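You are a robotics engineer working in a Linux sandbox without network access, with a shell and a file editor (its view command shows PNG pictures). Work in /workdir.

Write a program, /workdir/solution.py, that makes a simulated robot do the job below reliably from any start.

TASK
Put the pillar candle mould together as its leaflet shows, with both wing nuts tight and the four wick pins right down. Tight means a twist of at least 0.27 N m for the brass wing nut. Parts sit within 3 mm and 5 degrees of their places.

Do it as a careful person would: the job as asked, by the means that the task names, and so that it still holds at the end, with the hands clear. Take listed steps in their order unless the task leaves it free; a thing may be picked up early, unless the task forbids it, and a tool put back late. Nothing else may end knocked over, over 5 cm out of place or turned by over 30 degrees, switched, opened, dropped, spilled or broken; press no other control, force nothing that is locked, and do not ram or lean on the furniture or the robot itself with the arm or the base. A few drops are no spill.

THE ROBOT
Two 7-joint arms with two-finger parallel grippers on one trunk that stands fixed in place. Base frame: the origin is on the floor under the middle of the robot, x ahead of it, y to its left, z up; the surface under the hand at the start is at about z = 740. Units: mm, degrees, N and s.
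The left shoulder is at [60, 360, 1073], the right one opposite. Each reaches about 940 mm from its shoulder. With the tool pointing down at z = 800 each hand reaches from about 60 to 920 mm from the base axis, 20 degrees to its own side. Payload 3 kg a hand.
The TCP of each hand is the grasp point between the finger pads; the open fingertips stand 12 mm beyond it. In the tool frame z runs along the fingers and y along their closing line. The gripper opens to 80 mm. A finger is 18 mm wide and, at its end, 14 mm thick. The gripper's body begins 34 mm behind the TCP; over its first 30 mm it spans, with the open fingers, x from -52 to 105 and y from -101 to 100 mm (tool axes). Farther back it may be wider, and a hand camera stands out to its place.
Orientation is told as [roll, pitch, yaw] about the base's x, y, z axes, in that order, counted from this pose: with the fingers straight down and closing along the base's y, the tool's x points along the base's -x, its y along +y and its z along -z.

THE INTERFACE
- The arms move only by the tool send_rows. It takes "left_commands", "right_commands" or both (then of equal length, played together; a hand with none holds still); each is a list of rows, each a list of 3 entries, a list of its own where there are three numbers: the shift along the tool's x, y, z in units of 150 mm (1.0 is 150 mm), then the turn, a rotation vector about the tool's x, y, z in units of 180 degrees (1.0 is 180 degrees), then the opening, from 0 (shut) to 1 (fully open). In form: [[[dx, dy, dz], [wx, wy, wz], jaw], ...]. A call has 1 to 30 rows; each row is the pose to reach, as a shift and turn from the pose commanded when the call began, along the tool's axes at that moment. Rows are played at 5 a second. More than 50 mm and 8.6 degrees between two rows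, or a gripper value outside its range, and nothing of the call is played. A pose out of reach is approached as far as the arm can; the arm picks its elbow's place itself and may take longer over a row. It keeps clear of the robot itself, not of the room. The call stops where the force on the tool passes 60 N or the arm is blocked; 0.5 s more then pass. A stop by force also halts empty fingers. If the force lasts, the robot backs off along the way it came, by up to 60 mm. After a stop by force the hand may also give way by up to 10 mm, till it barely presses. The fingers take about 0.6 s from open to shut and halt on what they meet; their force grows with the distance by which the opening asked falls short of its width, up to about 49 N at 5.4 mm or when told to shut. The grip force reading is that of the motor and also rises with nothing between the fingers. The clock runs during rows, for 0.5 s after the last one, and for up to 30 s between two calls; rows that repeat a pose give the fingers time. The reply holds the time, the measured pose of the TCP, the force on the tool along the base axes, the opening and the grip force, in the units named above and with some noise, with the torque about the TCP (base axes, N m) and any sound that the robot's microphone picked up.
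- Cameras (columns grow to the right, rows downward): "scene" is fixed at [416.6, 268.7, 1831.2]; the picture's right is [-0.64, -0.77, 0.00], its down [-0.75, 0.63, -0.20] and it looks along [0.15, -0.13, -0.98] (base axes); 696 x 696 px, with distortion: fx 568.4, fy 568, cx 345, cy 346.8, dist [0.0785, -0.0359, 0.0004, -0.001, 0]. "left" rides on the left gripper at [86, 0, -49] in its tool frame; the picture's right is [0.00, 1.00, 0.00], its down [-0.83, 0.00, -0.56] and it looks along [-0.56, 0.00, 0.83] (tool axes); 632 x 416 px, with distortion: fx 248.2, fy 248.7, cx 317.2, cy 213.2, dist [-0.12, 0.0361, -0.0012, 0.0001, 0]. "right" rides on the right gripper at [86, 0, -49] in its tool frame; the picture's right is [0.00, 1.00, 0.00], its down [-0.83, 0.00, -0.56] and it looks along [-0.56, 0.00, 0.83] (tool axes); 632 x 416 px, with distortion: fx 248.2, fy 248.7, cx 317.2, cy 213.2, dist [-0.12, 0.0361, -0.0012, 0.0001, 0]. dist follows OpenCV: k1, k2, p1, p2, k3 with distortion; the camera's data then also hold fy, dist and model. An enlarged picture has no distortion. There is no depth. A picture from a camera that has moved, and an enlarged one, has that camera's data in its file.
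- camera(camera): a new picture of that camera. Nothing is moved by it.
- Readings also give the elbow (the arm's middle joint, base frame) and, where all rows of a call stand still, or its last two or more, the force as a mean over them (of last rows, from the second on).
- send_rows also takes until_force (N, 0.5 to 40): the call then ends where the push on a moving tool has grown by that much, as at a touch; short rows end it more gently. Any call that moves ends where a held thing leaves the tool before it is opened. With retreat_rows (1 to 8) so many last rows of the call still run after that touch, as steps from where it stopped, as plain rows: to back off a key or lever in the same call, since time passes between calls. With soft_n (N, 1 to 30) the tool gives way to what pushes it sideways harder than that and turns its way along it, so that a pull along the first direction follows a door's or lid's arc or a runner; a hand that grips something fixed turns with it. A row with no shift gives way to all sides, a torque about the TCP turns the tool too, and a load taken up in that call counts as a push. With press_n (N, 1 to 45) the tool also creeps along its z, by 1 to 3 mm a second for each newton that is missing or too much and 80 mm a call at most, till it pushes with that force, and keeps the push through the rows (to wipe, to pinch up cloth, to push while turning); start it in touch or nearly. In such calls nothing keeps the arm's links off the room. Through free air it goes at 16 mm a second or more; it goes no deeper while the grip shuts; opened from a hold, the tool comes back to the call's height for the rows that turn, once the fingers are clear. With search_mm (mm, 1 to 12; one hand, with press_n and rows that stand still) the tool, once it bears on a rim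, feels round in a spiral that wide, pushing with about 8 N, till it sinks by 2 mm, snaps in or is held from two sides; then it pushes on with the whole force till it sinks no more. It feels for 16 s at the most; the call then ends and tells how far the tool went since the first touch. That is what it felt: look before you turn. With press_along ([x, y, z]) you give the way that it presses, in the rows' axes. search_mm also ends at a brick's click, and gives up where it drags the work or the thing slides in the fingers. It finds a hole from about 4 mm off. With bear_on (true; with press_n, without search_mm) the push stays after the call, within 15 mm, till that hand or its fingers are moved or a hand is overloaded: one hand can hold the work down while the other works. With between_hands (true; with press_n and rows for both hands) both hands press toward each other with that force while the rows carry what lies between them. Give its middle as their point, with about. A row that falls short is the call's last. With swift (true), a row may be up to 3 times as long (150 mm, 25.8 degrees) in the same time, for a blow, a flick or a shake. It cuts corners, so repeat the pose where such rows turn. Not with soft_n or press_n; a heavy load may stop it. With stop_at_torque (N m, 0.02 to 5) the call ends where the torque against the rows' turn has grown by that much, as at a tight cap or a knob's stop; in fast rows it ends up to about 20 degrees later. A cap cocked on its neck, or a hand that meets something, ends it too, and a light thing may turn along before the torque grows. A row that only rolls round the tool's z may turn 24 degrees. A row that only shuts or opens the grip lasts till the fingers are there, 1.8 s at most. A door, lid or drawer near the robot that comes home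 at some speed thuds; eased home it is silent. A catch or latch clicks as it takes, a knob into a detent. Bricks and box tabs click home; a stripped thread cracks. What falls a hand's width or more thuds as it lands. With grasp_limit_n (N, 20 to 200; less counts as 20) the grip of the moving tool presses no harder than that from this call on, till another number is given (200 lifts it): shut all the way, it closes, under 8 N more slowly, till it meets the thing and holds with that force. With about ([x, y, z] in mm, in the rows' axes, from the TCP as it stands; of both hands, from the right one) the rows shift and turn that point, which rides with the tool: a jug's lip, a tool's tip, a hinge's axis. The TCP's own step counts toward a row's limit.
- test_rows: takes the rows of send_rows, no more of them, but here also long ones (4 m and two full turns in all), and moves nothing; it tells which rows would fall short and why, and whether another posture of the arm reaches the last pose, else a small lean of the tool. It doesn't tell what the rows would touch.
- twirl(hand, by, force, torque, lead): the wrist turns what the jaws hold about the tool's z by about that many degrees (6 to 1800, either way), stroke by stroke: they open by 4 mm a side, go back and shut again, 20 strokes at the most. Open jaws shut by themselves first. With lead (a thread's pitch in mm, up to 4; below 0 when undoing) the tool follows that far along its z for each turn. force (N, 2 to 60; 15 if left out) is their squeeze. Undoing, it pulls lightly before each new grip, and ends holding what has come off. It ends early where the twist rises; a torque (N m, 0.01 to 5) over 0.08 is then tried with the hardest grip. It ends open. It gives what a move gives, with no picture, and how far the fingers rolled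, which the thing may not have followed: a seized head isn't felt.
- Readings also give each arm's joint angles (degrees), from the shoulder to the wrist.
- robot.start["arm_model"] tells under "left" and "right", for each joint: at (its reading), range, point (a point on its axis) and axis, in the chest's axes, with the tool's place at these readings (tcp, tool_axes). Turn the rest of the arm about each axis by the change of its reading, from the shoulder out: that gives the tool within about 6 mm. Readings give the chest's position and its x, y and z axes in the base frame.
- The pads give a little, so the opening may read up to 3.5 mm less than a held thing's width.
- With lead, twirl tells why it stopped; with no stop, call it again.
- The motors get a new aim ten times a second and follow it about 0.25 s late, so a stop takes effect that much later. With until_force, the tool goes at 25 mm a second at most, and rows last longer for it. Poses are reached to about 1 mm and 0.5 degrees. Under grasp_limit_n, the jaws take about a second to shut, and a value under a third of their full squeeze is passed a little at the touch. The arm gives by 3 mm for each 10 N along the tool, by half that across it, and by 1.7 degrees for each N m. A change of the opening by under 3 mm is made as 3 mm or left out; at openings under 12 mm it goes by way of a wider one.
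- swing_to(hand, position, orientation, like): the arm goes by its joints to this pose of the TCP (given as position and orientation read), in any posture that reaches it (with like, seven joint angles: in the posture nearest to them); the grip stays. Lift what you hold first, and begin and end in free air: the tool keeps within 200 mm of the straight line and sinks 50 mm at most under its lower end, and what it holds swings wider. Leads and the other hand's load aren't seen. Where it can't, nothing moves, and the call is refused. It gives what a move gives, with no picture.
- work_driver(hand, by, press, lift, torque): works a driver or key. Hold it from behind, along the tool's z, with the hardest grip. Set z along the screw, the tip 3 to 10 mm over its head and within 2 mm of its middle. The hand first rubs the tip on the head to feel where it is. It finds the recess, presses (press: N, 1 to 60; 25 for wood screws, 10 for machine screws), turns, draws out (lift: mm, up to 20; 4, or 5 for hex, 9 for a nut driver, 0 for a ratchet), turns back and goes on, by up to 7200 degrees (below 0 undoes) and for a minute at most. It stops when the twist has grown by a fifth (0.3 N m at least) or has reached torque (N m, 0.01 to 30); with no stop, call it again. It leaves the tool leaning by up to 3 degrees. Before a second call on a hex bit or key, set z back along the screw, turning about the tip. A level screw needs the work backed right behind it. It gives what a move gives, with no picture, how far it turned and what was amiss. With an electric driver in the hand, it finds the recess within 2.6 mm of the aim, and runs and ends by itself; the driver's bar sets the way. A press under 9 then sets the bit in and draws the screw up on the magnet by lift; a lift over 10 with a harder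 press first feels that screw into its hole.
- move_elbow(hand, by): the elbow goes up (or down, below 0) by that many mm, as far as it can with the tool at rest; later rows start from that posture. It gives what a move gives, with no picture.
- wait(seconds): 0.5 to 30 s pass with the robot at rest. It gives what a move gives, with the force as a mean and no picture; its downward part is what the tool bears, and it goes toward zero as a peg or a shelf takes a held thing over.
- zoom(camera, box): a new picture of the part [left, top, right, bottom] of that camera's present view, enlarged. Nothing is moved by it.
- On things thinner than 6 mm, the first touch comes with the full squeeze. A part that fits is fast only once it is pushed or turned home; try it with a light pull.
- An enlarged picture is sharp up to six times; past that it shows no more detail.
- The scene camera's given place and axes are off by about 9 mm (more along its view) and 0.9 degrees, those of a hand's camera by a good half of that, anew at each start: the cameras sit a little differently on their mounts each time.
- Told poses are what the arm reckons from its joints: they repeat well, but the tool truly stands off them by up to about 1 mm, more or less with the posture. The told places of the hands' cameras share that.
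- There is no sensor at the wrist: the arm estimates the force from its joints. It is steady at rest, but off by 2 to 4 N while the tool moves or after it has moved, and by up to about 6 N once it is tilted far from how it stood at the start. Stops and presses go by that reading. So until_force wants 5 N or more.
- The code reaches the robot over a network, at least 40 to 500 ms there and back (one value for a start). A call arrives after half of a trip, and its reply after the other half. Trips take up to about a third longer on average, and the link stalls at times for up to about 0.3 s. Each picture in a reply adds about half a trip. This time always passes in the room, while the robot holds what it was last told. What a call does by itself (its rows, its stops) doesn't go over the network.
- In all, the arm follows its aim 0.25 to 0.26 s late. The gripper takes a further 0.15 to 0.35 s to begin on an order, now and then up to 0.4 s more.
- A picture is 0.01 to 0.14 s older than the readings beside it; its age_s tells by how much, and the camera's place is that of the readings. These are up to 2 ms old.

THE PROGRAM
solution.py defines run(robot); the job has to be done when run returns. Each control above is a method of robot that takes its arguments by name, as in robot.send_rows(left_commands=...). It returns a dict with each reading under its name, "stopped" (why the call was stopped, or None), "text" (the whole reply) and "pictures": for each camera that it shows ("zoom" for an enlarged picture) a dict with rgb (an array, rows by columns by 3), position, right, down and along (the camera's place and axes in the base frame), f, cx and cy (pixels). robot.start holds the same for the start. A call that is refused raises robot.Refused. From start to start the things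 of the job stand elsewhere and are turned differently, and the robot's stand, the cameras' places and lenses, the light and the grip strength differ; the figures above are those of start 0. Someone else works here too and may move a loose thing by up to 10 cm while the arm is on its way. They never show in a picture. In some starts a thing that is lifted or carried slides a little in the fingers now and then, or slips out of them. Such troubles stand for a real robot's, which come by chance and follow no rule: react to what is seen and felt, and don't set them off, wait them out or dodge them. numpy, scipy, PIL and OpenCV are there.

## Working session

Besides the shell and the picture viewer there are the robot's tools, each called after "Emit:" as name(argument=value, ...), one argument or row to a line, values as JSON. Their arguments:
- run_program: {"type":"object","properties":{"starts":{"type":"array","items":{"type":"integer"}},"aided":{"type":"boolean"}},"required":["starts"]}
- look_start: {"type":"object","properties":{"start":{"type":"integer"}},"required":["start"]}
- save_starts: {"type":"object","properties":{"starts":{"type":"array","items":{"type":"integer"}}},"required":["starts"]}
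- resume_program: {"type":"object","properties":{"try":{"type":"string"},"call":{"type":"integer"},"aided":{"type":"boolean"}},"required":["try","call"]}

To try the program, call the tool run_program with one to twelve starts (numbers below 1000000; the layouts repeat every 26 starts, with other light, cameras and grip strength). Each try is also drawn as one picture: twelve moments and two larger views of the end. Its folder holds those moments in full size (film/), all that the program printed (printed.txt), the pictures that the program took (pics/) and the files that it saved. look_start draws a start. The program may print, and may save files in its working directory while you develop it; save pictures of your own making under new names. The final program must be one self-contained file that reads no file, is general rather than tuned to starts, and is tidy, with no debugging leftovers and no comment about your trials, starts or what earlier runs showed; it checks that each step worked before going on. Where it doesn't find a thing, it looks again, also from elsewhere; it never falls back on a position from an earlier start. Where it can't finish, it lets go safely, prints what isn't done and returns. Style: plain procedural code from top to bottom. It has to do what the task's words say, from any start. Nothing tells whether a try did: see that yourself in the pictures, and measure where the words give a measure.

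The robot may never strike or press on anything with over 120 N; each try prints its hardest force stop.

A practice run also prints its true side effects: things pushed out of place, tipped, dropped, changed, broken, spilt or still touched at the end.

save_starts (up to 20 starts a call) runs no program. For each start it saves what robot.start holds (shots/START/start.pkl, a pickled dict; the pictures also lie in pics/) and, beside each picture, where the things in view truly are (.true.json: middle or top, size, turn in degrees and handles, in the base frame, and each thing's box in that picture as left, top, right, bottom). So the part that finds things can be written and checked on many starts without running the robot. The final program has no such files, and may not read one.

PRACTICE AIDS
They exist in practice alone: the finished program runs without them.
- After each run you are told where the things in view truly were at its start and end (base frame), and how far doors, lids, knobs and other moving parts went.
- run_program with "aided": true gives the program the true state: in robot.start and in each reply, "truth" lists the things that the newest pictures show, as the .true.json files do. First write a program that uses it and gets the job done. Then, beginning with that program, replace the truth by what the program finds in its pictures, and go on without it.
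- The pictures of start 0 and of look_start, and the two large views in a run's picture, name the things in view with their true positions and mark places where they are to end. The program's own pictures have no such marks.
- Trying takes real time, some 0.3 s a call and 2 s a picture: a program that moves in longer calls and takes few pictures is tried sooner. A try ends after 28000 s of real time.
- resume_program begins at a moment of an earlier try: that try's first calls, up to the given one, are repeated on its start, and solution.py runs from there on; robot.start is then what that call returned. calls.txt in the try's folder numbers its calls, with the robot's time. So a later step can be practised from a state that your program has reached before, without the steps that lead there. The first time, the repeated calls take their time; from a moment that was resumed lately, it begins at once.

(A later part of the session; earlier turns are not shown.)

```bash
cd /workdir/dev; cat p3_find.py p4_plan.py p5_survey.py
```

```text
def average(image, inner, outer, sector=None):
    """The mean of a map over a ring round each cell, or over one eighth of that ring."""
    reach = int(outer / CELL) + 1
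    x, y = np.mgrid[-reach:reach + 1, -reach:reach + 1] * CELL
    kernel = (np.hypot(x, y) >= inner) & (np.hypot(x, y) < outer)
    if sector is not None:
        kernel &= abs(wrap(heading((x, y)) - 45 * sector)) < 30
    return cv2.filter2D(np.float32(image), -1, np.float32(kernel / kernel.sum()))


def likeness(view, kind, floor, fallen):
    """A map of how much each place looks like a loose part of this kind, and where it can tell."""
    tone, seen = from_above(view, floor + (FALLEN_AT if fallen else SEEN_AT)[kind])
    red, blue, bright = hues(view, tone)
    if kind == "plug":
        cue = ramp(red, 0.35, 0.6) * ramp(-bright, 0.1, 0.4)
        score = average(cue, 0, 20) - average(cue, 31, 37)
    elif kind == "guide" and fallen:
        cue = ramp(blue - red, 0.6, 1.0)
        score = average(cue, 0, 15) - np.max([average(cue, 28, 34, k) for k in range(8)], axis=0)
    elif kind == "tube" and fallen:
        cue = ramp(blue - red, 0.12, 0.28) * ramp(bright, -0.7, -0.4)
        score = average(cue, 0, 27) - average(cue, 46, 54)
    elif kind == "guide":
        cue = ramp(blue - red, 0.6, 1.0)
        score = np.sort([average(cue, 11, 18, k) for k in range(8)], axis=0)[1] - average(cue, 25, 31)
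    elif kind == "tube":
        cue = bright + 0.7 * (blue - red)
        rims = [average(cue, 19, 22.5, k) - average(cue, 11, 16, k) for k in range(8)]
        score = ramp(np.min(rims, axis=0), 0.1, 0.8) * ramp(-average(bright, 0, 14), 0.3, 0.7)
        score *= ramp(-average(red, 0, 14), -0.3, -0.15)
    elif kind == "nut":
        cue = ramp(-blue - 0.5 * red.clip(0), 0.12, 0.35) * ramp(-red, -0.45, -0.3)
        score = 2.2 * (average(cue, 0, 17) - 1.5 * average(cue, 26, 34))
    else:
        cue = ramp(-bright, 0.8, 1.2) * ramp(-abs(red + 0.15), -0.4, -0.25)
        score = average(cue, 0, 6) - average(cue, 13, 18)
    return score.clip(0, 1), average(seen, 0, 14 if kind == "pin" else 26) > 0.99


def likeness_map(views, kind, floor=0, fallen=False):
    scores, seen = np.swapaxes([likeness(view, kind, floor, fallen) for view in views], 0, 1)
    return (scores * seen).sum(0) / np.maximum(seen.sum(0), 1.5) * on_bench(110)


def spot(views, kind, floor=0, fallen=False):
    """The places that look like a part of this kind in these pictures, as (score, xy), best first."""
    score, found = likeness_map(views, kind, floor, fallen), []
    while score.max() > 0.15 and len(found) < 12:
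        best = np.unravel_index(score.argmax(), score.shape)
        apart = length(GRID - GRID[best])
        weights = (score - 0.7 * score[best]).clip(0) * (apart < 14)
        found.append((float(score[best]), np.tensordot(weights, GRID, 2) / weights.sum()))
        score[apart < 30] = 0
    return found


def find_holder(views):
    """The best place for the pin holder, an orange block under a row of knobs, as (score, pose)."""
    knobs = cv2.dilate(likeness_map(views, "pin"), np.ones((9, 9)))
    orange, seen = mosaic(views, HOLDER_TOP, lambda red, blue, bright: ramp(red - blue, 0.08, 0.22) * ramp(bright, -0.9, -0.7))

    def patterns(u, v):
        body, holes = (abs(u) < 85) & (abs(v) < 22), np.hypot(abs(u[..., None] - HOLES).min(2), v) < 5
        return [(body, 1.0), ((abs(u) < 105) & (abs(v) < 42) & ~body, -1.0)], [(holes, 0.7)]
    score, xy, yaw = best_match([orange, knobs], patterns, range(-180, 0, 2), on_bench())
    return score, upright([*xy, S.table], yaw)


def pins_in_holder(views):
    """For each hole of the holder, how well a pin's knob is seen over it and where, as (score, xy)."""
    knobs = spot(views, "pin")
    holes = [carry(S.holder, (x, 0, 0))[:2] for x in HOLES]
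    return [next((knob for knob in knobs if length(knob[1] - hole) < 14), (0.0, hole)) for hole in holes]


# ---------------------------------------------------------------- keeping clear of things

def shell(xs, ys, zs):
    """Points all over the faces of a box."""
    ticks = [np.linspace(low, high, int(abs(high - low) / 12) + 2) for low, high in (xs, ys, zs)]
    points = block(*ticks)
    return points[sum(np.isin(points[:, k], ticks[k][[0, -1]]) for k in range(3)) > 0]


HAND = np.vstack([shell((-22, 22), (-101, 101), (-34, -90)), shell((-52, -22), (-18, 18), (-44, -82)),
                  shell((78, 110), (-14, 14), (-47, -82)), shell((-20, 20), (45, 88), (-105, -135)),
                  *(shell((x, x + 12), (-12, 12), (-102 + x / 4, -110 + x / 4)) for x in (30, 45, 60)),
                  *(ring(45, z)[::3] for z in range(-100, -240, -20))])


def wrist_place(hand, position, axes):
    """Where the arm's wrist joint lies when the tool stands like this."""
    top = position - 207 * axes[:, 2]
    outward = top - SHOULDER[hand]
    outward -= outward.dot(axes[:, 2]) * axes[:, 2]
    return top - 88 * outward / length(outward)


def stretch(hand, position, attitude):
    return length(wrist_place(hand, position, frame(attitude)) - SHOULDER[hand])


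def in_reach(hand, position, attitude):
    """Whether the arm takes this pose with its elbow up and its wrist joints clear of their ends."""
    axes = frame(attitude)
    arm = wrist_place(hand, position, axes) - SHOULDER[hand]
    span, twist = length(arm), SIDE[hand] * (attitude[0] - bearing(hand, position))
    if not (270 < span < FULL_STRETCH and -192 < twist < (45 if attitude[1] < -20 else 105)):
        return False
    forearm = 12 + np.degrees(np.arccos((47600 + span ** 2) / (786 * span)) - np.arcsin(arm[2] / span))
    outward, sideways = np.degrees(np.arcsin(axes[:, 2] @ turn("z", heading(arm))[:, :2]))
    return outward < 10 or 90 - forearm - outward > abs(sideways) / 2 - 22


def yaws(hand, position, step=10):
    """The yaws that the wrist can take at this place."""
    return bearing(hand, position) + SIDE[hand] * np.arange(-195, 106, step)


def hull_points(hand, position, attitude, opening, load=None):
    """Points on the outside of the hand, the lower arm and the load."""
    axes = frame(attitude)
    wrist = wrist_place(hand, position, axes)
    inward = (SHOULDER[hand] - wrist) / length(SHOULDER[hand] - wrist)
    girth = ring(62, 0)[::6] @ np.array([np.cross(inward, UP), np.cross(inward, np.cross(inward, UP)), inward])
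    arm = [wrist + reach * inward + girth for reach in range(-40, 200, 30)]
    carried = [carry(load.held, solid[::3]) for solid in solids_of(load.kind)] if load else []
    return np.vstack([carry((position, axes), np.vstack([HAND, *fingers(opening)[1:], *carried]))] + arm)


def solids_of(kind):
    return SHAPES[kind].solids or [shell((-142, 142), (-26, 26), (0, PLATE_THICK))]


def slab(pose, half, top, middle=(0, 0), slope=0.0, radius=0.0):
    """An obstacle that is solid all the way down, with its top this high above the pose."""
    x, y, _ = carry(pose, [*middle, 0])
    yaw = np.radians(heading(pose[1][:, 0]))
    return [x, y, np.cos(yaw), np.sin(yaw), *half, radius, pose[0][2] + top, slope]


def column(points):
    middle = (points[:, :2].min(0) + points[:, :2].max(0)) / 2
    return slab(upright([*middle, 0]), (0, 0), points[:, 2].max(), radius=length(points[:, :2] - middle).max())


def obstacles(but=None):
    found = S.scenery + [slab(S.stand, (148, 37), STAND_TOP), slab(S.holder, (90, 27), HOLDER_TOP)]
    found += [slab(S.plate_rest, (95, 38), -7)] + [slab(S.plate_rest, (22, 38), 0, (x, 0)) for x in (-73, 73)]
    found += [slab(S.stand, (0, 0), ROD_TOP, (x, 0), radius=4) for x in RODS]
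    for part in S.parts:
        if part is not but and part.held is None:
            if part.kind == "plate":
                found.append(slab(part.pose, (142, 26), PLATE_THICK))
            else:
                found += [column(carry(part.pose, solid)) for solid in solids_of(part.kind)]
    return np.array(found)


def gaps(points, around):
    """How far these points stay from each obstacle nearby."""
    near = length(around[:, :2] - points[0, :2]) < 420 + around[:, 4:6].max(1)
    x, y, cos, sin, half_u, half_v, radius, top, slope = np.float32(around[near]).T[:, :, None]
    px, py, pz = np.float32(points).T
    u, v = (px - x) * cos + (py - y) * sin, (py - y) * cos - (px - x) * sin
    a, b = abs(u) - half_u, abs(v) - half_v
    beside = np.hypot(a.clip(0), b.clip(0)) + np.maximum(a, b).clip(None, 0) - radius
    above = (pz - top - slope * v.clip(-half_v, half_v)) / np.hypot(1, slope)
    return np.maximum(beside, above).min(1)


def swept(points, shift):
    return np.vstack([points + share * shift for share in np.linspace(0, 1, 4)])


def cheapest(options, opening, but=None, sweep=None):
    """The best of some options (hand, position, attitude, cost), counting crowding; None if all hit something."""
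    around, best = obstacles(but), None
    options = [(*way, cost + abs(way[2][0] - S.att[way[0]][0]) / 180 + S.dice.uniform(0, 5 * S.setbacks))
               for *way, cost in options]
    for hand, position, attitude, cost in sorted(options, key=lambda option: option[3]):
        if best and cost >= best.cost:
            break
        if in_reach(hand, position, attitude):
            points = hull_points(hand, position, attitude, opening)
            gap = gaps(points if sweep is None else swept(points, sweep), around)
            cost += ((16 - gap).clip(0) ** 2).sum() / 16 + max(stretch(hand, position, attitude) - FULL_STRETCH + 12, 0)
            if gap.min() > 0.5 and points[:, 2].min() > S.table + 0.5 and not (best and cost >= best.cost):
                best = SimpleNamespace(hand=hand, position=position, attitude=vec(*attitude), cost=cost, gap=gap.min())
    return best


def load_of(hand):
    return next((part for part in S.parts if part.held is not None and part.hand == hand), None)


def route(hand, position, attitude):
    """Way points up, across and down to a pose, high enough for the hand and its load to pass over all."""
    def drawn_in(place):
        outward = (place - SHOULDER[hand]) * (1, 1, 0)
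        return place - outward * max(1 - 770 / length(outward), 0)
    start, begin, around = S.at[hand], S.att[hand], obstacles()
    level = [(start, begin), (position, attitude)]
    if length(attitude - begin) > 15:
        level[1:1] = (drawn_in(start), begin), (drawn_in(position), attitude)
        if max(length(begin[1:]), length(attitude[1:])) > 20 and abs(attitude[0] - begin[0]) > 20:
            level[2:2] = (drawn_in(start), begin * (1, 0, 0)), (drawn_in(position), attitude * (1, 0, 0))
    steps = [(a + share * (b - a), p + share * (q - p)) for (a, p), (b, q) in zip(level, level[1:])
             for share in np.linspace(0, 1, int(2 + length(b - a) / 15 + length(q - p) / 8))]
    floor = vec(-np.inf, -np.inf, min(max(start[2], position[2]), S.table + 200))
    for place, turned in steps:
        while gaps(hull_points(hand, np.maximum(place, floor), turned, S.jaw[hand], load_of(hand)), around).min() < 18:
            floor += 10 * UP
    return [(np.maximum(place, floor), turned) for place, turned in level] + [(position, attitude)]


def raise_elbow(hand):
    """Brings the elbow back up if it has wandered to one side."""
    sideways = (reading(hand, "elbow") - SHOULDER[hand]) @ turn("z", bearing(hand, S.at[hand]))[:, 1]
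    if abs(sideways) > 140 and abs(S.att[hand][1]) < 12:
        S.reply = S.robot.move_elbow(hand=hand, by=150)
        resync(hand)


def unwind_shoulder(hand):
    """Takes an arm whose shoulder has wound itself up into free air, and swings it back to its usual posture."""
    for place, turned in route(hand, vec(540, 380 * SIDE[hand], 1080), np.zeros(3)):
        move(hand, place, turned)
    S.reply = S.robot.swing_to(hand=hand, position=place.tolist(), orientation=[0, 0, 0], like=[0, 0, 0, 118, 0, 62, 0])
    resync(hand)


def go_round(hand, position, attitude):
    """Goes to a pose by a way that is clear of the things. It feels its way down into a narrow place."""
    if abs(reading(hand, "joint angles")[2]) > 80 and not load_of(hand):
        unwind_shoulder(hand)
    way = route(hand, vec(*position), vec(*attitude))
    if way[0][0][2] > S.at[hand][2] + 1:
        go(hand, *way[0], step=25)
    if not load_of(hand):
        raise_elbow(hand)
    narrow = gaps(hull_points(hand, *way[-1], S.jaw[hand], load_of(hand)), obstacles()).min() < 8
    for (last, before), (place, turned) in zip(way, way[1:]):
        if length(place - last) + length(turned - before) > 0.01:
            go(hand, place, turned, **({"until_force": 15} if narrow and place is way[-1][0] else {}))


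def park(hand):
    if length(S.at[hand] - PARK[hand]) > 20:
        go_round(hand, PARK[hand], (0, 0, 0))


def travel(hand, position, attitude):
    """Goes to a pose by a clear way, with the other arm parked."""
    park(OTHER[hand])
    go_round(hand, position, attitude)


def vantages(hand, target):
    """Two poses from which a hand's camera sees a place from different sides."""
    around, options = obstacles(), []
    for distance in (170, 240, 320, 420):
        for attitude in ((yaw, tilt, 0) for yaw in yaws(hand, target, 30) for tilt in (0, 15)):
            position = aim(hand, target, distance, attitude)
            eye = carry((position, frame(attitude)), S.mount[hand][0])
            screened = (gaps(np.linspace(target, eye, 30)[6:], around) < 8).any()
            options.append((hand, position, attitude, distance / 20 + 20 * screened))
    first = cheapest(options, 80)
    if not first:
        return []
    apart = [min(length((frame(option[2]) - frame(first.attitude)) @ S.mount[hand][1][:, 2]), 0.75) for option in options]
    return first, cheapest([(*way, cost - 25 * angle) for (*way, cost), angle in zip(options, apart)], 80)


# ---------------------------------------------------------------- getting to know the table

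LOOKOUTS = (((560, 150, 1100), (0, 15, 0)), ((540, 380, 1080), (0, 15, 0)), ((750, 380, 1080), (0, 10, 0)),
            ((700, 30, 1080), (-20, 10, 0)), ((540, -40, 1080), (-10, 15, 0)))
SHIFTS = ((0, 0, 0), (-70, 60, -20), (-30, -40, -50))  # of the lookouts, for further looks


def go(hand, position=None, attitude=None, **options):
    stopped = move(hand, position, attitude, **options)
    if stopped:
        raise Trouble("the arm stopped on its way: " + stopped)


def look_round(shift=(0, 0, 0)):
    """Pictures of the whole work place from high above."""
    views = []
    for position, attitude in LOOKOUTS:
        go("left", vec(*position) + shift, attitude)
        views.append(look("left"))
    return views


def silhouettes(but=None):
    """The solids of the parts, as they may hide something in a picture."""
    return [carry(part.pose, solid) for part in S.parts if part is not but for solid in solids_of(part.kind)]


def stand_edges(views, spread, reach):
    """The stand's edges in those of the pictures that show it well."""
    fits = [fit([view], SHAPES["stand"], S.stand, spread, reach, rods(S.stand) + silhouettes()) for view in views]
    return [match for _, quality, matches in fits if quality > 0.6 for match in matches]


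def calibrate_left(views):
    """Finds the stand, the table's height and how the left camera sits on its hand."""
    matches = stand_edges(views, (10, 10, 10, 0.7, 0.7, 3), 25)
    S.stand = solve_mount("left", matches, S.stand, vec(30, 30, 30, 5))
    for yaw in (-180, -90, 0, 80):
        go("left", vec(*S.stand[0][:2], S.at["left"][2]), (yaw, 0, 0))
        go("left", S.stand[0] + 175 * UP)
        matches += stand_edges([look("left"), look("left", S.stand[0] + STAND_TOP * UP, 70)], (3, 3, 3, 0.5, 0.5, 1), 6)
    S.stand = solve_mount("left", matches, S.stand, vec(30, 30, 30, 5))
    set_jaws("left", 0)
    go("left", carry(S.stand, (RODS[0], 0, 175)), (0, 0, 0))
    go("left", carry(S.stand, (RODS[0], 0, ROD_TOP + TIP + 20)))
    if not move("left", S.at["left"] - 50 * UP, step=2.5, until_force=7):
        raise Trouble("the stand's rod is not where it was seen")
    S.table = S.at["left"][2] - TIP - ROD_TOP
    go("left", S.at["left"] + 50 * UP)
    S.stand = solve_mount("left", matches, (vec(*S.stand[0][:2], S.table), S.stand[1]), vec(5, 5, 0.01, 2))
    S.jaw["left"] = 80
    for yaw in heading(S.stand[1][:, 0]) + vec(-90, 90):
        go("left", S.stand[0] + 160 * UP, (yaw, 0, 0))
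        go("left", S.stand[0] + 50 * UP)
        matches += stand_edges([look("left"), look("left", S.stand[0] + STAND_TOP * UP, 45)], (1, 1, 1, 0.2, 0.2, 0.5), 3)
        go("left", S.stand[0] + 160 * UP)
    S.stand = solve_mount("left", matches, S.stand, vec(5, 5, 0.01, 2))
    S.calibrated.add("left")
    for view in views:
        view.eye = nudged(view.told, S.mount_error["left"])


def calibrate_right():
    target, views = carry(S.stand, (SEATS[-1], 0, 40)), []
    for vantage in vantages("right", target):
        travel("right", vantage.position, vantage.attitude)
        views += [look("right"), look("right", target, 80)]
    matches = stand_edges(views, (10, 10, 10, 0.7, 0.7, 1), 20)
    if matches:
        solve_mount("right", matches, S.stand, np.full(4, 0.01))
        S.calibrated.add("right")


def new_part(kind, pose):
    """held is the pose in the tool's frame, seat the place in the mould, sure whether the pose can be trusted."""
    S.parts.append(SimpleNamespace(kind=kind, pose=pose, held=None, hand=None, seat=None, done=False, sure=kind != "nut"))


def loose(kind):
    return [part for part in S.parts if part.kind == kind and part.seat is None]


def map_scenery(leaflet):
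    """Notes as obstacles the leaflet, the neighbours' leaflets and things on both sides of it, and the wall."""
    def area(near, far, right, left, top):
        return slab(S.bench, ((far - near) / 2, (left - right) / 2), top, (foot + (near + far) / 2, (left + right) / 2))
    foot, edge = carry(inverse(S.bench), leaflet[0])[0], S.bench_width
    facing = S.bench[0], S.bench[1] @ turn("z", -90)
    S.scenery = [slab(leaflet, (215, 74), 139, (0, 71), slope=1.77),
                 *(slab(facing, (250, 72), 135, (x, foot + 70), slope=1.83) for x in (380, -edge - 320)),
                 area(-165, 0, -230, -44, 28), area(-310, -185, -230, -63, 80), area(-340, 100, -600, -230, 125),
                 area(-330, -160, edge + 50, edge + 500, 28), area(-160, 100, edge + 50, edge + 500, 60),
                 area(195, 300, -600, edge + 500, 150)]


def find_things(views):
    """Notes all the parts and the things round them. Returns False if the pictures do not show all."""
    S.bench, S.bench_width = find_bench(views)
    leaflet, quality, _ = fit(views, SHAPES["leaflet"], find_bar(views, "leaflet", 5)[1], (10, 10, 0.1, 0.1, 0.1, 2), 25)
    holder_score, S.holder = find_holder(views)
    plate_score, S.plate_rest = find_bar(views, "plate", PLATE_ON_REST)
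    print("SCORE leaflet holder plate", quality, holder_score, plate_score)
    found = [("plate", S.plate_rest)] + [("pin", upright([*xy, S.table + PIN_IN_HOLDER])) for _, xy in pins_in_holder(views)]
    for kind in ("plug", "tube", "nut", "guide"):
        found += [(kind, upright([*xy, S.table])) for score, xy in spot(views, kind)[:len(PLACES[kind])] if score > 0.3]
        print("SCORE", kind, [(round(s, 2), p.round().tolist()) for s, p in spot(views, kind)[:len(PLACES[kind]) + 1]])
    if min(quality, holder_score, plate_score) < 0.45 or len(found) < sum(map(len, PLACES.values())):
        return False
    for kind, pose in found:
        new_part(kind, pose)
    map_scenery(leaflet)
    return True


def survey():
    go("right", PARK["right"], (0, 0, 0))
    views = []
    for shift in SHIFTS:
        views += look_round(shift)
        if "left" not in S.calibrated:
            learn_wood(views[0])
            S.bench, S.bench_width = find_bench(views)
            score, S.stand = find_bar(views, "stand", STAND_TOP)
            print("SCORE stand", score)
            if score < 0.4:
                continue
            calibrate_left(views)
        if find_things(views):
            return calibrate_right()
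    raise Trouble("not all parts of the mould are to be seen")
```

```bash
cd /workdir/dev; cat p6_handle.py
```

```text
# ---------------------------------------------------------------- picking up and putting down

def extent(part):
    return carry(part.pose, np.vstack(solids_of(part.kind)))


def middle_of(part):
    """The middle of a part, or of a pin's knob."""
    return carry(part.pose, solids_of("pin")[0]).mean(0) if part.kind == "pin" else extent(part).mean(0)


def in_front(view, piece, part):
    points = extent(part)
    return piece[:, 2].max() > points[:, 2].max() - 8 and length(piece - view.eye[0]).min() < length(points - view.eye[0]).min()


def visible_shape(part):
    """A part's shape, less what is sunk in the mould or the holder, and squashed if it is rubber in a grip."""
    shape, scale, floor = SHAPES[part.kind], 1, vec(-np.inf, -np.inf, 0)
    if part.kind == "plug" and part.held is not None:
        scale = (1, (reading(part.hand, "opening") + 1.5) / WIDTH["plug"], 1)
    if part.kind in ("plug", "guide", "pin") and part.seat is not None:
        floor[2] = S.table + HOME[part.kind] + ENTRY[part.kind] - part.pose[0][2]
    elif part.kind == "pin" and part.hand is None:
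        floor[2] = HOLDER_TOP - PIN_IN_HOLDER
        shape = shape_of(shape.solids + [ring(3.6, 0)])
    return shape_of([np.maximum(solid * scale, floor) for solid in shape.solids],
                    [mark * scale for mark in shape.marks], shape.shades)


def sight(part, views, spread, reach, axes=np.eye(3), needed=0.5):
    """Fits a part's pose to some pictures. Returns whether the part is there."""
    pieces = rods(S.stand) + silhouettes(part)
    blockers = [piece for piece in pieces if any(in_front(view, piece, part) for view in views)]
    pose, quality, _ = fit(views, visible_shape(part), part.pose, spread, reach, blockers, axes)
    if quality > needed:
        part.pose = pose
    return quality > needed


def postures(kind):
    """The ways that a part may lie, as rotations."""
    ways = [(0, 0, 0)]
    if kind == "plate":
        ways += [(yaw, 0, 0) for yaw in range(-178, 0, 2)]
    elif kind == "nut":
        ways += [(yaw, 0, 0) for yaw in range(15, 180, 15)]
        ways += [(yaw, 90, roll) for yaw in range(0, 360, 15) for roll in (71, 90, 109)]
    elif kind == "pin":
        ways += [(yaw, 87, 0) for yaw in range(0, 360, 4)]
    elif kind == "tube":
        ways += [(yaw, slant, 0) for slant in (20, 70) for yaw in range(0, 360, 30)]
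        ways += [(yaw, 90, 0) for yaw in range(0, 180, 10)]
    else:
        ways += [(0, 180, 0)] + [(yaw, slant, 0) for slant in (25, 55, 90, 150) for yaw in range(0, 360, 20)]
    return turn("ZYZ", ways)


def recognise(kind, views, place, blockers):
    """The pose in which a part lying on a place explains the pictures best, as (quality, pose)."""
    shape, guesses = SHAPES[kind], []
    for axes in postures(kind):
        trial = SimpleNamespace(kind=kind, pose=(np.zeros(3), axes))
        guesses.append((place - (*middle_of(trial)[:2], extent(trial)[:, 2].min()), axes))
    guesses.sort(key=lambda pose: -support(views, shape, pose, blockers, 12))
    fits = [fit(views, shape, pose, (8, 8, 4, 8, 8, 8), 12, blockers) for pose in guesses[:8]]
    pose, quality, _ = max(fits, key=lambda result: result[1])
    return quality, pose


def taken(part, place):
    """Whether another part of the same kind is known to be at a place."""
    return any(other.kind == part.kind and other is not part and other.sure
               and length(middle_of(other)[:2] - place[:2]) < 20 for other in S.parts)


def stood_on_table(pose):
    return upright([*pose[0][:2], S.table], heading(pose[1][:, 0]))


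def examine(part, place):
    """Looks closely at a place from two sides. Returns whether the part is there, in whatever posture."""
    views, target = [], place + 12 * UP
    for vantage in vantages("left", target):
        S.jaw["left"] = 80
        travel("left", vantage.position, vantage.attitude)
        views.append(look("left", target, {"plate": 160, "pin": 120}.get(part.kind, 75)))
    quality, pose = recognise(part.kind, views, place, rods(S.stand))
    print("EXAMINE", part.kind, quality, pose[0], lean(pose))
    if quality < 0.6 or taken(part, middle_of(SimpleNamespace(kind=part.kind, pose=pose))):
        return False
    part.pose = stood_on_table(pose) if lean(pose) < 5 and pose[0][2] < S.table + 3 else pose
    return True


def confirm(part):
    """Looks how a part has come to lie where it was put."""
    if not examine(part, vec(*middle_of(part)[:2], S.table)):
        raise Trouble("the " + part.kind + " did not stay where it was put")
    part.sure = True


def gripped(part, hand):
    return -4.5 - 13 * (part.kind == "plug") < reading(hand, "opening") - WIDTH[part.kind] < 3


def check_load(part):
    """Measures how a part lies in the fingers. Returns the picture, or None if the part is not made out."""
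    part.pose = chain(tool_pose(part.hand), part.held)
    if not gripped(part, part.hand):
        raise Trouble("the " + part.kind + " has left the fingers")
    view = look(part.hand, extent(part), 12)
    spread = vec(2, 0.4, 2, 0.4, 1 if part.kind == "pin" else 3, 3 if part.kind == "nut" else 0.6)
    for slack, needed in ((1, 0.6), (3, 0.4)):
        if sight(part, [view], spread * slack, 6 * slack, view.tool[1], needed):
            shift, axes = chain(inverse(view.tool), part.pose)
            ray = shift - S.mount[part.hand][0]
            part.held = shift + LOOKS_NEARER.get(part.kind, 0) * ray / length(ray), axes
            return view
    return None


def lowest_tip(attitude):
    """From the TCP to about where the tips of the shut fingers are lowest."""
    corners = block((-9, 9), (-14, 14), (TIP,)) @ frame(attitude).T
    return np.average(corners, 0, np.exp(-corners[:, 2] / 2))


def floor_under(part):
    return S.table if part.kind == "plate" else max(extent(part)[:, 2].min(), S.table)


def grip_point(part, attitude):
    """Where the TCP holds a part: on its axis, but high enough for the finger tips to clear what it lies on."""
    point, upward = carry(part.pose, (0, 0, GRIP_HEIGHT[part.kind])), frame(attitude)[2]
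    if part.kind == "nut" and lean(part.pose) > 45:  # one wing tip may lie on the table
        point -= lowest_tip(attitude) * (1, 1, 0)
    return vec(*point[:2], max(point[2], floor_under(part) + 0.8 + abs(upward) @ (9, 0, TIP)))


def grip_yaw(part):
    return heading(part.pose[1][:, 2]) if lean(part.pose) > 12 else heading(part.pose[1][:, 0]) + 90


def tilt_cost(part, yaw, tilt):
    """How ill a tilt suits a grip. A lying part is best taken so that tilting the tool can stand it up."""
    slant, axes = lean(part.pose), part.pose[1]
    if slant <= 12:
        return abs(tilt) / 10 + 4 * (tilt != 0)
    if slant > 168:
        return min(abs(tilt - 52), abs(tilt + 30))
    if part.kind == "nut" and abs(tilt) > 25 and abs(axes[2, 0]) > 0.14:  # the pads' corners would miss the lower wing
        return np.inf
    towards = np.cos(np.radians(yaw - heading(axes[:, 2])))
    least_lean = slant - towards * tilt - (55 if towards < 0 else 45 if part.kind in ("tube", "pin") else 30)
    if least_lean > FALLS_UPRIGHT[part.kind]:
        return abs(tilt) / 10 + 25
    return abs(tilt) / 10 + max(least_lean, 0) / 4 + 10 * (part.kind == "nut" and abs(tilt) > 20)


def grips(part, hand):
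    """The ways to grip a part."""
    slant, choices, tilts = lean(part.pose), yaws(hand, part.pose[0]), [*range(-50, 51, 10), 52]
    if part.kind in KEYED or 12 < slant < 168:
        choices, tilts = grip_yaw(part) + np.arange(-360, 361, 180), range(-50, 56, 5)
    for yaw in choices:
        for tilt in tilts:
            position, cost = grip_point(part, (yaw, tilt, 0)), tilt_cost(part, yaw, tilt) + 60 * (hand == "right")
            if cost < np.inf:
                yield hand, position, (yaw, tilt, 0), cost
            if slant <= 12 and abs(tilt) >= 20 and part.kind in ("plug", "tube", "guide"):  # the very tips reach farther
                yield hand, position + 7 * np.sign(tilt) * turn("z", yaw)[:, 0], (yaw, tilt, 0), cost + 15


def best_grip(part):
    return cheapest([grip for hand in SIDE for grip in grips(part, hand)], WIDTH[part.kind] + 13, part)


def hover(way):
    """The place above a pose from where a part is looked at, as high as the arm reaches."""
    heights = [height for height in (70, 55, 40) if stretch(way.hand, way.position + height * UP, way.attitude) < FULL_STRETCH]
    return way.position + max(heights, default=30) * UP


def approach(part, way):
    """Goes above a pose at a part and looks where exactly the part is."""
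    travel(way.hand, hover(way), way.attitude)
    spread = (5, 5, 0.2, 1.5, 1.5, 3) if part.kind == "pin" or lean(part.pose) > 12 else (5, 5, 0.2, 0.1, 0.1, 3)
    part.sure = sight(part, [look(way.hand, extent(part), 25)], spread, 12)
    if not part.sure:
        raise Trouble("the " + part.kind + " is not where it was")


def touches(part):
    """The ways to set the tips of the shut fingers on the top of a part."""
    top = vec(*middle_of(part)[:2], min(extent(part)[:, 2].max(), S.table + (17 if part.kind == "plug" else 99)))
    for hand in SIDE:
        outward = turn("z", bearing(hand, top))[:, 0]
        for attitude in block(yaws(hand, top, 8), (0, 15, -15, 30, -30), (0, 20, -20, 30, -30, 36, -36)):
            position = top - lowest_tip(attitude)
            for short in (0, 8):
                yield hand, position - short * outward, attitude, length(attitude[1:]) / 10 + short + 10 * (hand == "right")


def pushes(part, shift):
    """The ways to set the shut fingers down about 10 mm behind a part, to push it in this direction."""
    ahead, middle = shift / length(shift), middle_of(part)
    behind = middle + (((extent(part) - middle) @ ahead).min() - 22) * ahead
    for hand in SIDE:
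        for attitude in block(heading(shift) + np.arange(-360, 361, 90), (0, 15, -15, 25, -25, 45), (0, 15, -15)):
            position = vec(*behind[:2], floor_under(part) + 2.5) - lowest_tip(attitude)
            yield hand, position, attitude, abs(attitude[1]) / 10 + abs(attitude[2]) / 3 + 10 * (hand == "right")


def helpful_shifts(part):
    """The clear ways along the table to places where a part can be gripped, the best first."""
    pose, around, found = part.pose, obstacles(part), []
    for distance in (40, 80, 130, 200):
        for shift in ring(distance, 0)[::3] @ S.stand[1].T if len(found) < 8 else ():
            part.pose = pose[0] + shift, pose[1]
            on_table = carry(inverse(S.bench), part.pose[0])[1] < S.bench_width - 30 and part.pose[0][0] > 420
            grip = on_table and gaps(swept(extent(part) + 2 * UP, -0.8 * shift), around).min() > 1 and best_grip(part)
            found += [(grip.cost + distance / 10, shift)] if grip else []
    part.pose = pose
    return [shift for _, shift in sorted(found, key=lambda entry: entry[0])]


def draw_in(part):
    """Slides a part that cannot be gripped where it lies to a place where it can: from behind, or else by its top."""
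    shifts = helpful_shifts(part)
    for pushing, shift in [(pushing, shift) for pushing in (True, False) for shift in shifts]:
        stroke = shift * (1 + 10 * pushing / length(shift))
        way = cheapest(pushes(part, shift) if pushing else touches(part), 0, part, stroke)
        if way and (not pushing or cheapest([(way.hand, way.position, way.attitude, 0)], 0)):
            break
    else:
        raise Trouble("there is no room to grip the " + part.kind)
    hand, offset, S.jaw[way.hand] = way.hand, way.position - part.pose[0], 60
    approach(part, way)
    position = part.pose[0] + offset
    if not cheapest([(hand, position, way.attitude, 0)], 0, part):
        return
    set_jaws(hand, 0)
    go(hand, vec(*position[:2], S.at[hand][2]))
    part.sure = False
    move(hand, position - (0 if pushing else 15) * UP, step=3, until_force=7)
    if S.at[hand][2] > position[2] + 4:
        raise Trouble("the fingers do not get down to the " + part.kind)
    if not pushing:
        go(hand, S.at[hand] - 1.5 * UP)
    part.pose = part.pose[0] + shift, part.pose[1]
    go(hand, vec(*position[:2], S.at[hand][2]) + stroke, step=5, until_force=25)
    go(hand, S.at[hand] + 50 * UP)
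    confirm(part)


def pick(part, grip):
    """Grips a part. Returns False if the grip does not suit the part as it is seen from close by."""
    hand, attitude = grip.hand, grip.attitude
    offset = grip.position - grip_point(part, attitude)
    S.jaw[hand] = WIDTH[part.kind] + 13
    approach(part, grip)
    position = grip_point(part, attitude) + offset
    if part.kind in KEYED or 15 < lean(part.pose) < 165:
        attitude[0] += wrap(grip_yaw(part) - attitude[0], 180)
    if not cheapest([(hand, position, attitude, 0)], S.jaw[hand], part):
        return False
    go(hand, vec(*position[:2], position[2] + 25 if grip.gap > 8 else S.at[hand][2]), attitude)
    part.sure = False
    go(hand, position, step=8, until_force=10)
    set_jaws(hand, 0, grasp_limit_n=20 if part.kind == "nut" and lean(part.pose) > 45 else 200)
    if not gripped(part, hand):
        raise Trouble("the grip on the " + part.kind + " failed")
    shift, axes = chain(inverse(tool_pose(hand)), part.pose)
    shift[1] = -GRIP_HEIGHT[part.kind] * axes[1, 2]
    part.hand, part.held = hand, (shift, axes if part.kind in KEYED else axes @ turn("z", heading(axes[1]) - 90))
    return True


def carrying(part, place, yaw):
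    """The tool's position and attitude that stand a held part upright at a place."""
    x, y, z = part.held[1][:, 2]
    attitude = vec(yaw, heading((np.hypot(y, z), x)), heading((-z, -y)))
    return place - frame(attitude) @ part.held[0], attitude


def let_go(part):
    hand = part.hand
    part.pose = chain(tool_pose(hand), part.held)
    set_jaws(hand, WIDTH[part.kind] + 11)
    part.held = None
    go(hand, S.at[hand] + 60 * UP, step=20)


def free_spots(near):
    """Places on the table with much room round them, that the left hand reaches from straight above."""
    around = obstacles()
    tall = np.vstack([around[around[:, 7] > S.table + 30], slab(S.stand, (148, 37), ROD_TOP)])
    spots = block(np.arange(460, 740, 20), np.arange(-100, 520, 20), (S.table,))
    room = np.array([min(gaps(spot[None], around).min() + 45, gaps(spot[None], tall).min(), 115) for spot in spots])
    worth = room - length(spots - near) / 40 - (length((spots - SHOULDER["left"])[:, :2]) - 720).clip(0)
    for _ in range(6):
        best = spots[worth.argmax()]
        yield best, (115 - worth.max()) / 10
        worth[length(spots - best) < 70] = -np.inf


def load_points(part, position, attitude):
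    return carry(chain((position, frame(attitude)), part.held), np.vstack(solids_of(part.kind)))


def resting(part, spot, attitude):
    """Where the tool has to be for its load to touch the table at a spot."""
    points = load_points(part, np.zeros(3), attitude)
    return spot - (*points[:, :2].mean(0), points[:, 2].min())


def regrip_cost(kind, spot, top):
    """How awkward it is to stand up a part that lies at a spot with its top to that heading."""
    yaw, tilt = (top, 50) if kind in ("tube", "pin") else (top + 180, -15)
    ways = [[("left", spot + 17 * UP, (wrap(yaw + off + 60) - 60, tilt, 0), 0)] for off in (-15, 15)]
    return sum(getattr(cheapest(way, WIDTH[kind] + 13), "cost", 50) for way in ways)


def landings(part):
    """The ways to put a held part down: upright, else on its side, else as it was taken."""
    x, _, z = part.held[1][:, 2]
    erect, hand, around = heading((-z, x)), part.hand, obstacles()
    for spot, crowding in free_spots(part.pose[0]):
        again = {}
        for tilt in {S.att[hand][1].round(), *range(-55, 66, 5), erect if abs(erect) < 55 else 0}:
            slant = abs(wrap(tilt - erect))
            if slant < FALLS_UPRIGHT[part.kind]:
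                cost = slant
            elif 78 < slant < 101 or abs(slant - lean(part.pose)) < 3:
                cost = 100 + abs(slant - 87) + 3 * max(slant - 92, 0)
            else:
                continue
            drop = max(S.table + 1.5 - resting(part, spot, (0, tilt, 0))[2] - (HAND @ frame((0, tilt, 0))[2]).min(), 0)
            for yaw in yaws(hand, spot, 15) if drop < (9 if lean(part.pose) > 135 else 1) else ():
                attitude, extra = (yaw, tilt, 0), crowding + drop
                position = resting(part, spot, attitude) + drop * UP
                if cost >= 100:  # it has to be taken up again as it will lie
                    top = round(heading(frame(attitude) @ part.held[1][:, 2]) / 15) * 15
                    if top not in again:
                        again[top] = regrip_cost(part.kind, spot, top)
                    extra += again[top]
                if gaps(load_points(part, position, attitude), around).min() > 10:
                    yield hand, position, attitude, cost + extra


def set_down(part):
    """Puts a held part down on a free spot, as nearly upright as the hand can."""
    landing = cheapest(landings(part), WIDTH[part.kind] + 11)
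    if not landing:
        raise Trouble("there is no room to put the " + part.kind + " down")
    hand, attitude = part.hand, landing.attitude
    spot = landing.position - resting(part, np.zeros(3), attitude)
    travel(hand, landing.position + 12 * UP, attitude)
    beyond = 0.7 if check_load(part) else 8
    move(hand, resting(part, spot, attitude) - beyond * UP, step=3, until_force=8)
    let_go(part)
    if lean(part.pose) < 6:
        part.pose, part.sure = stood_on_table(part.pose), True
    else:
        confirm(part)
```

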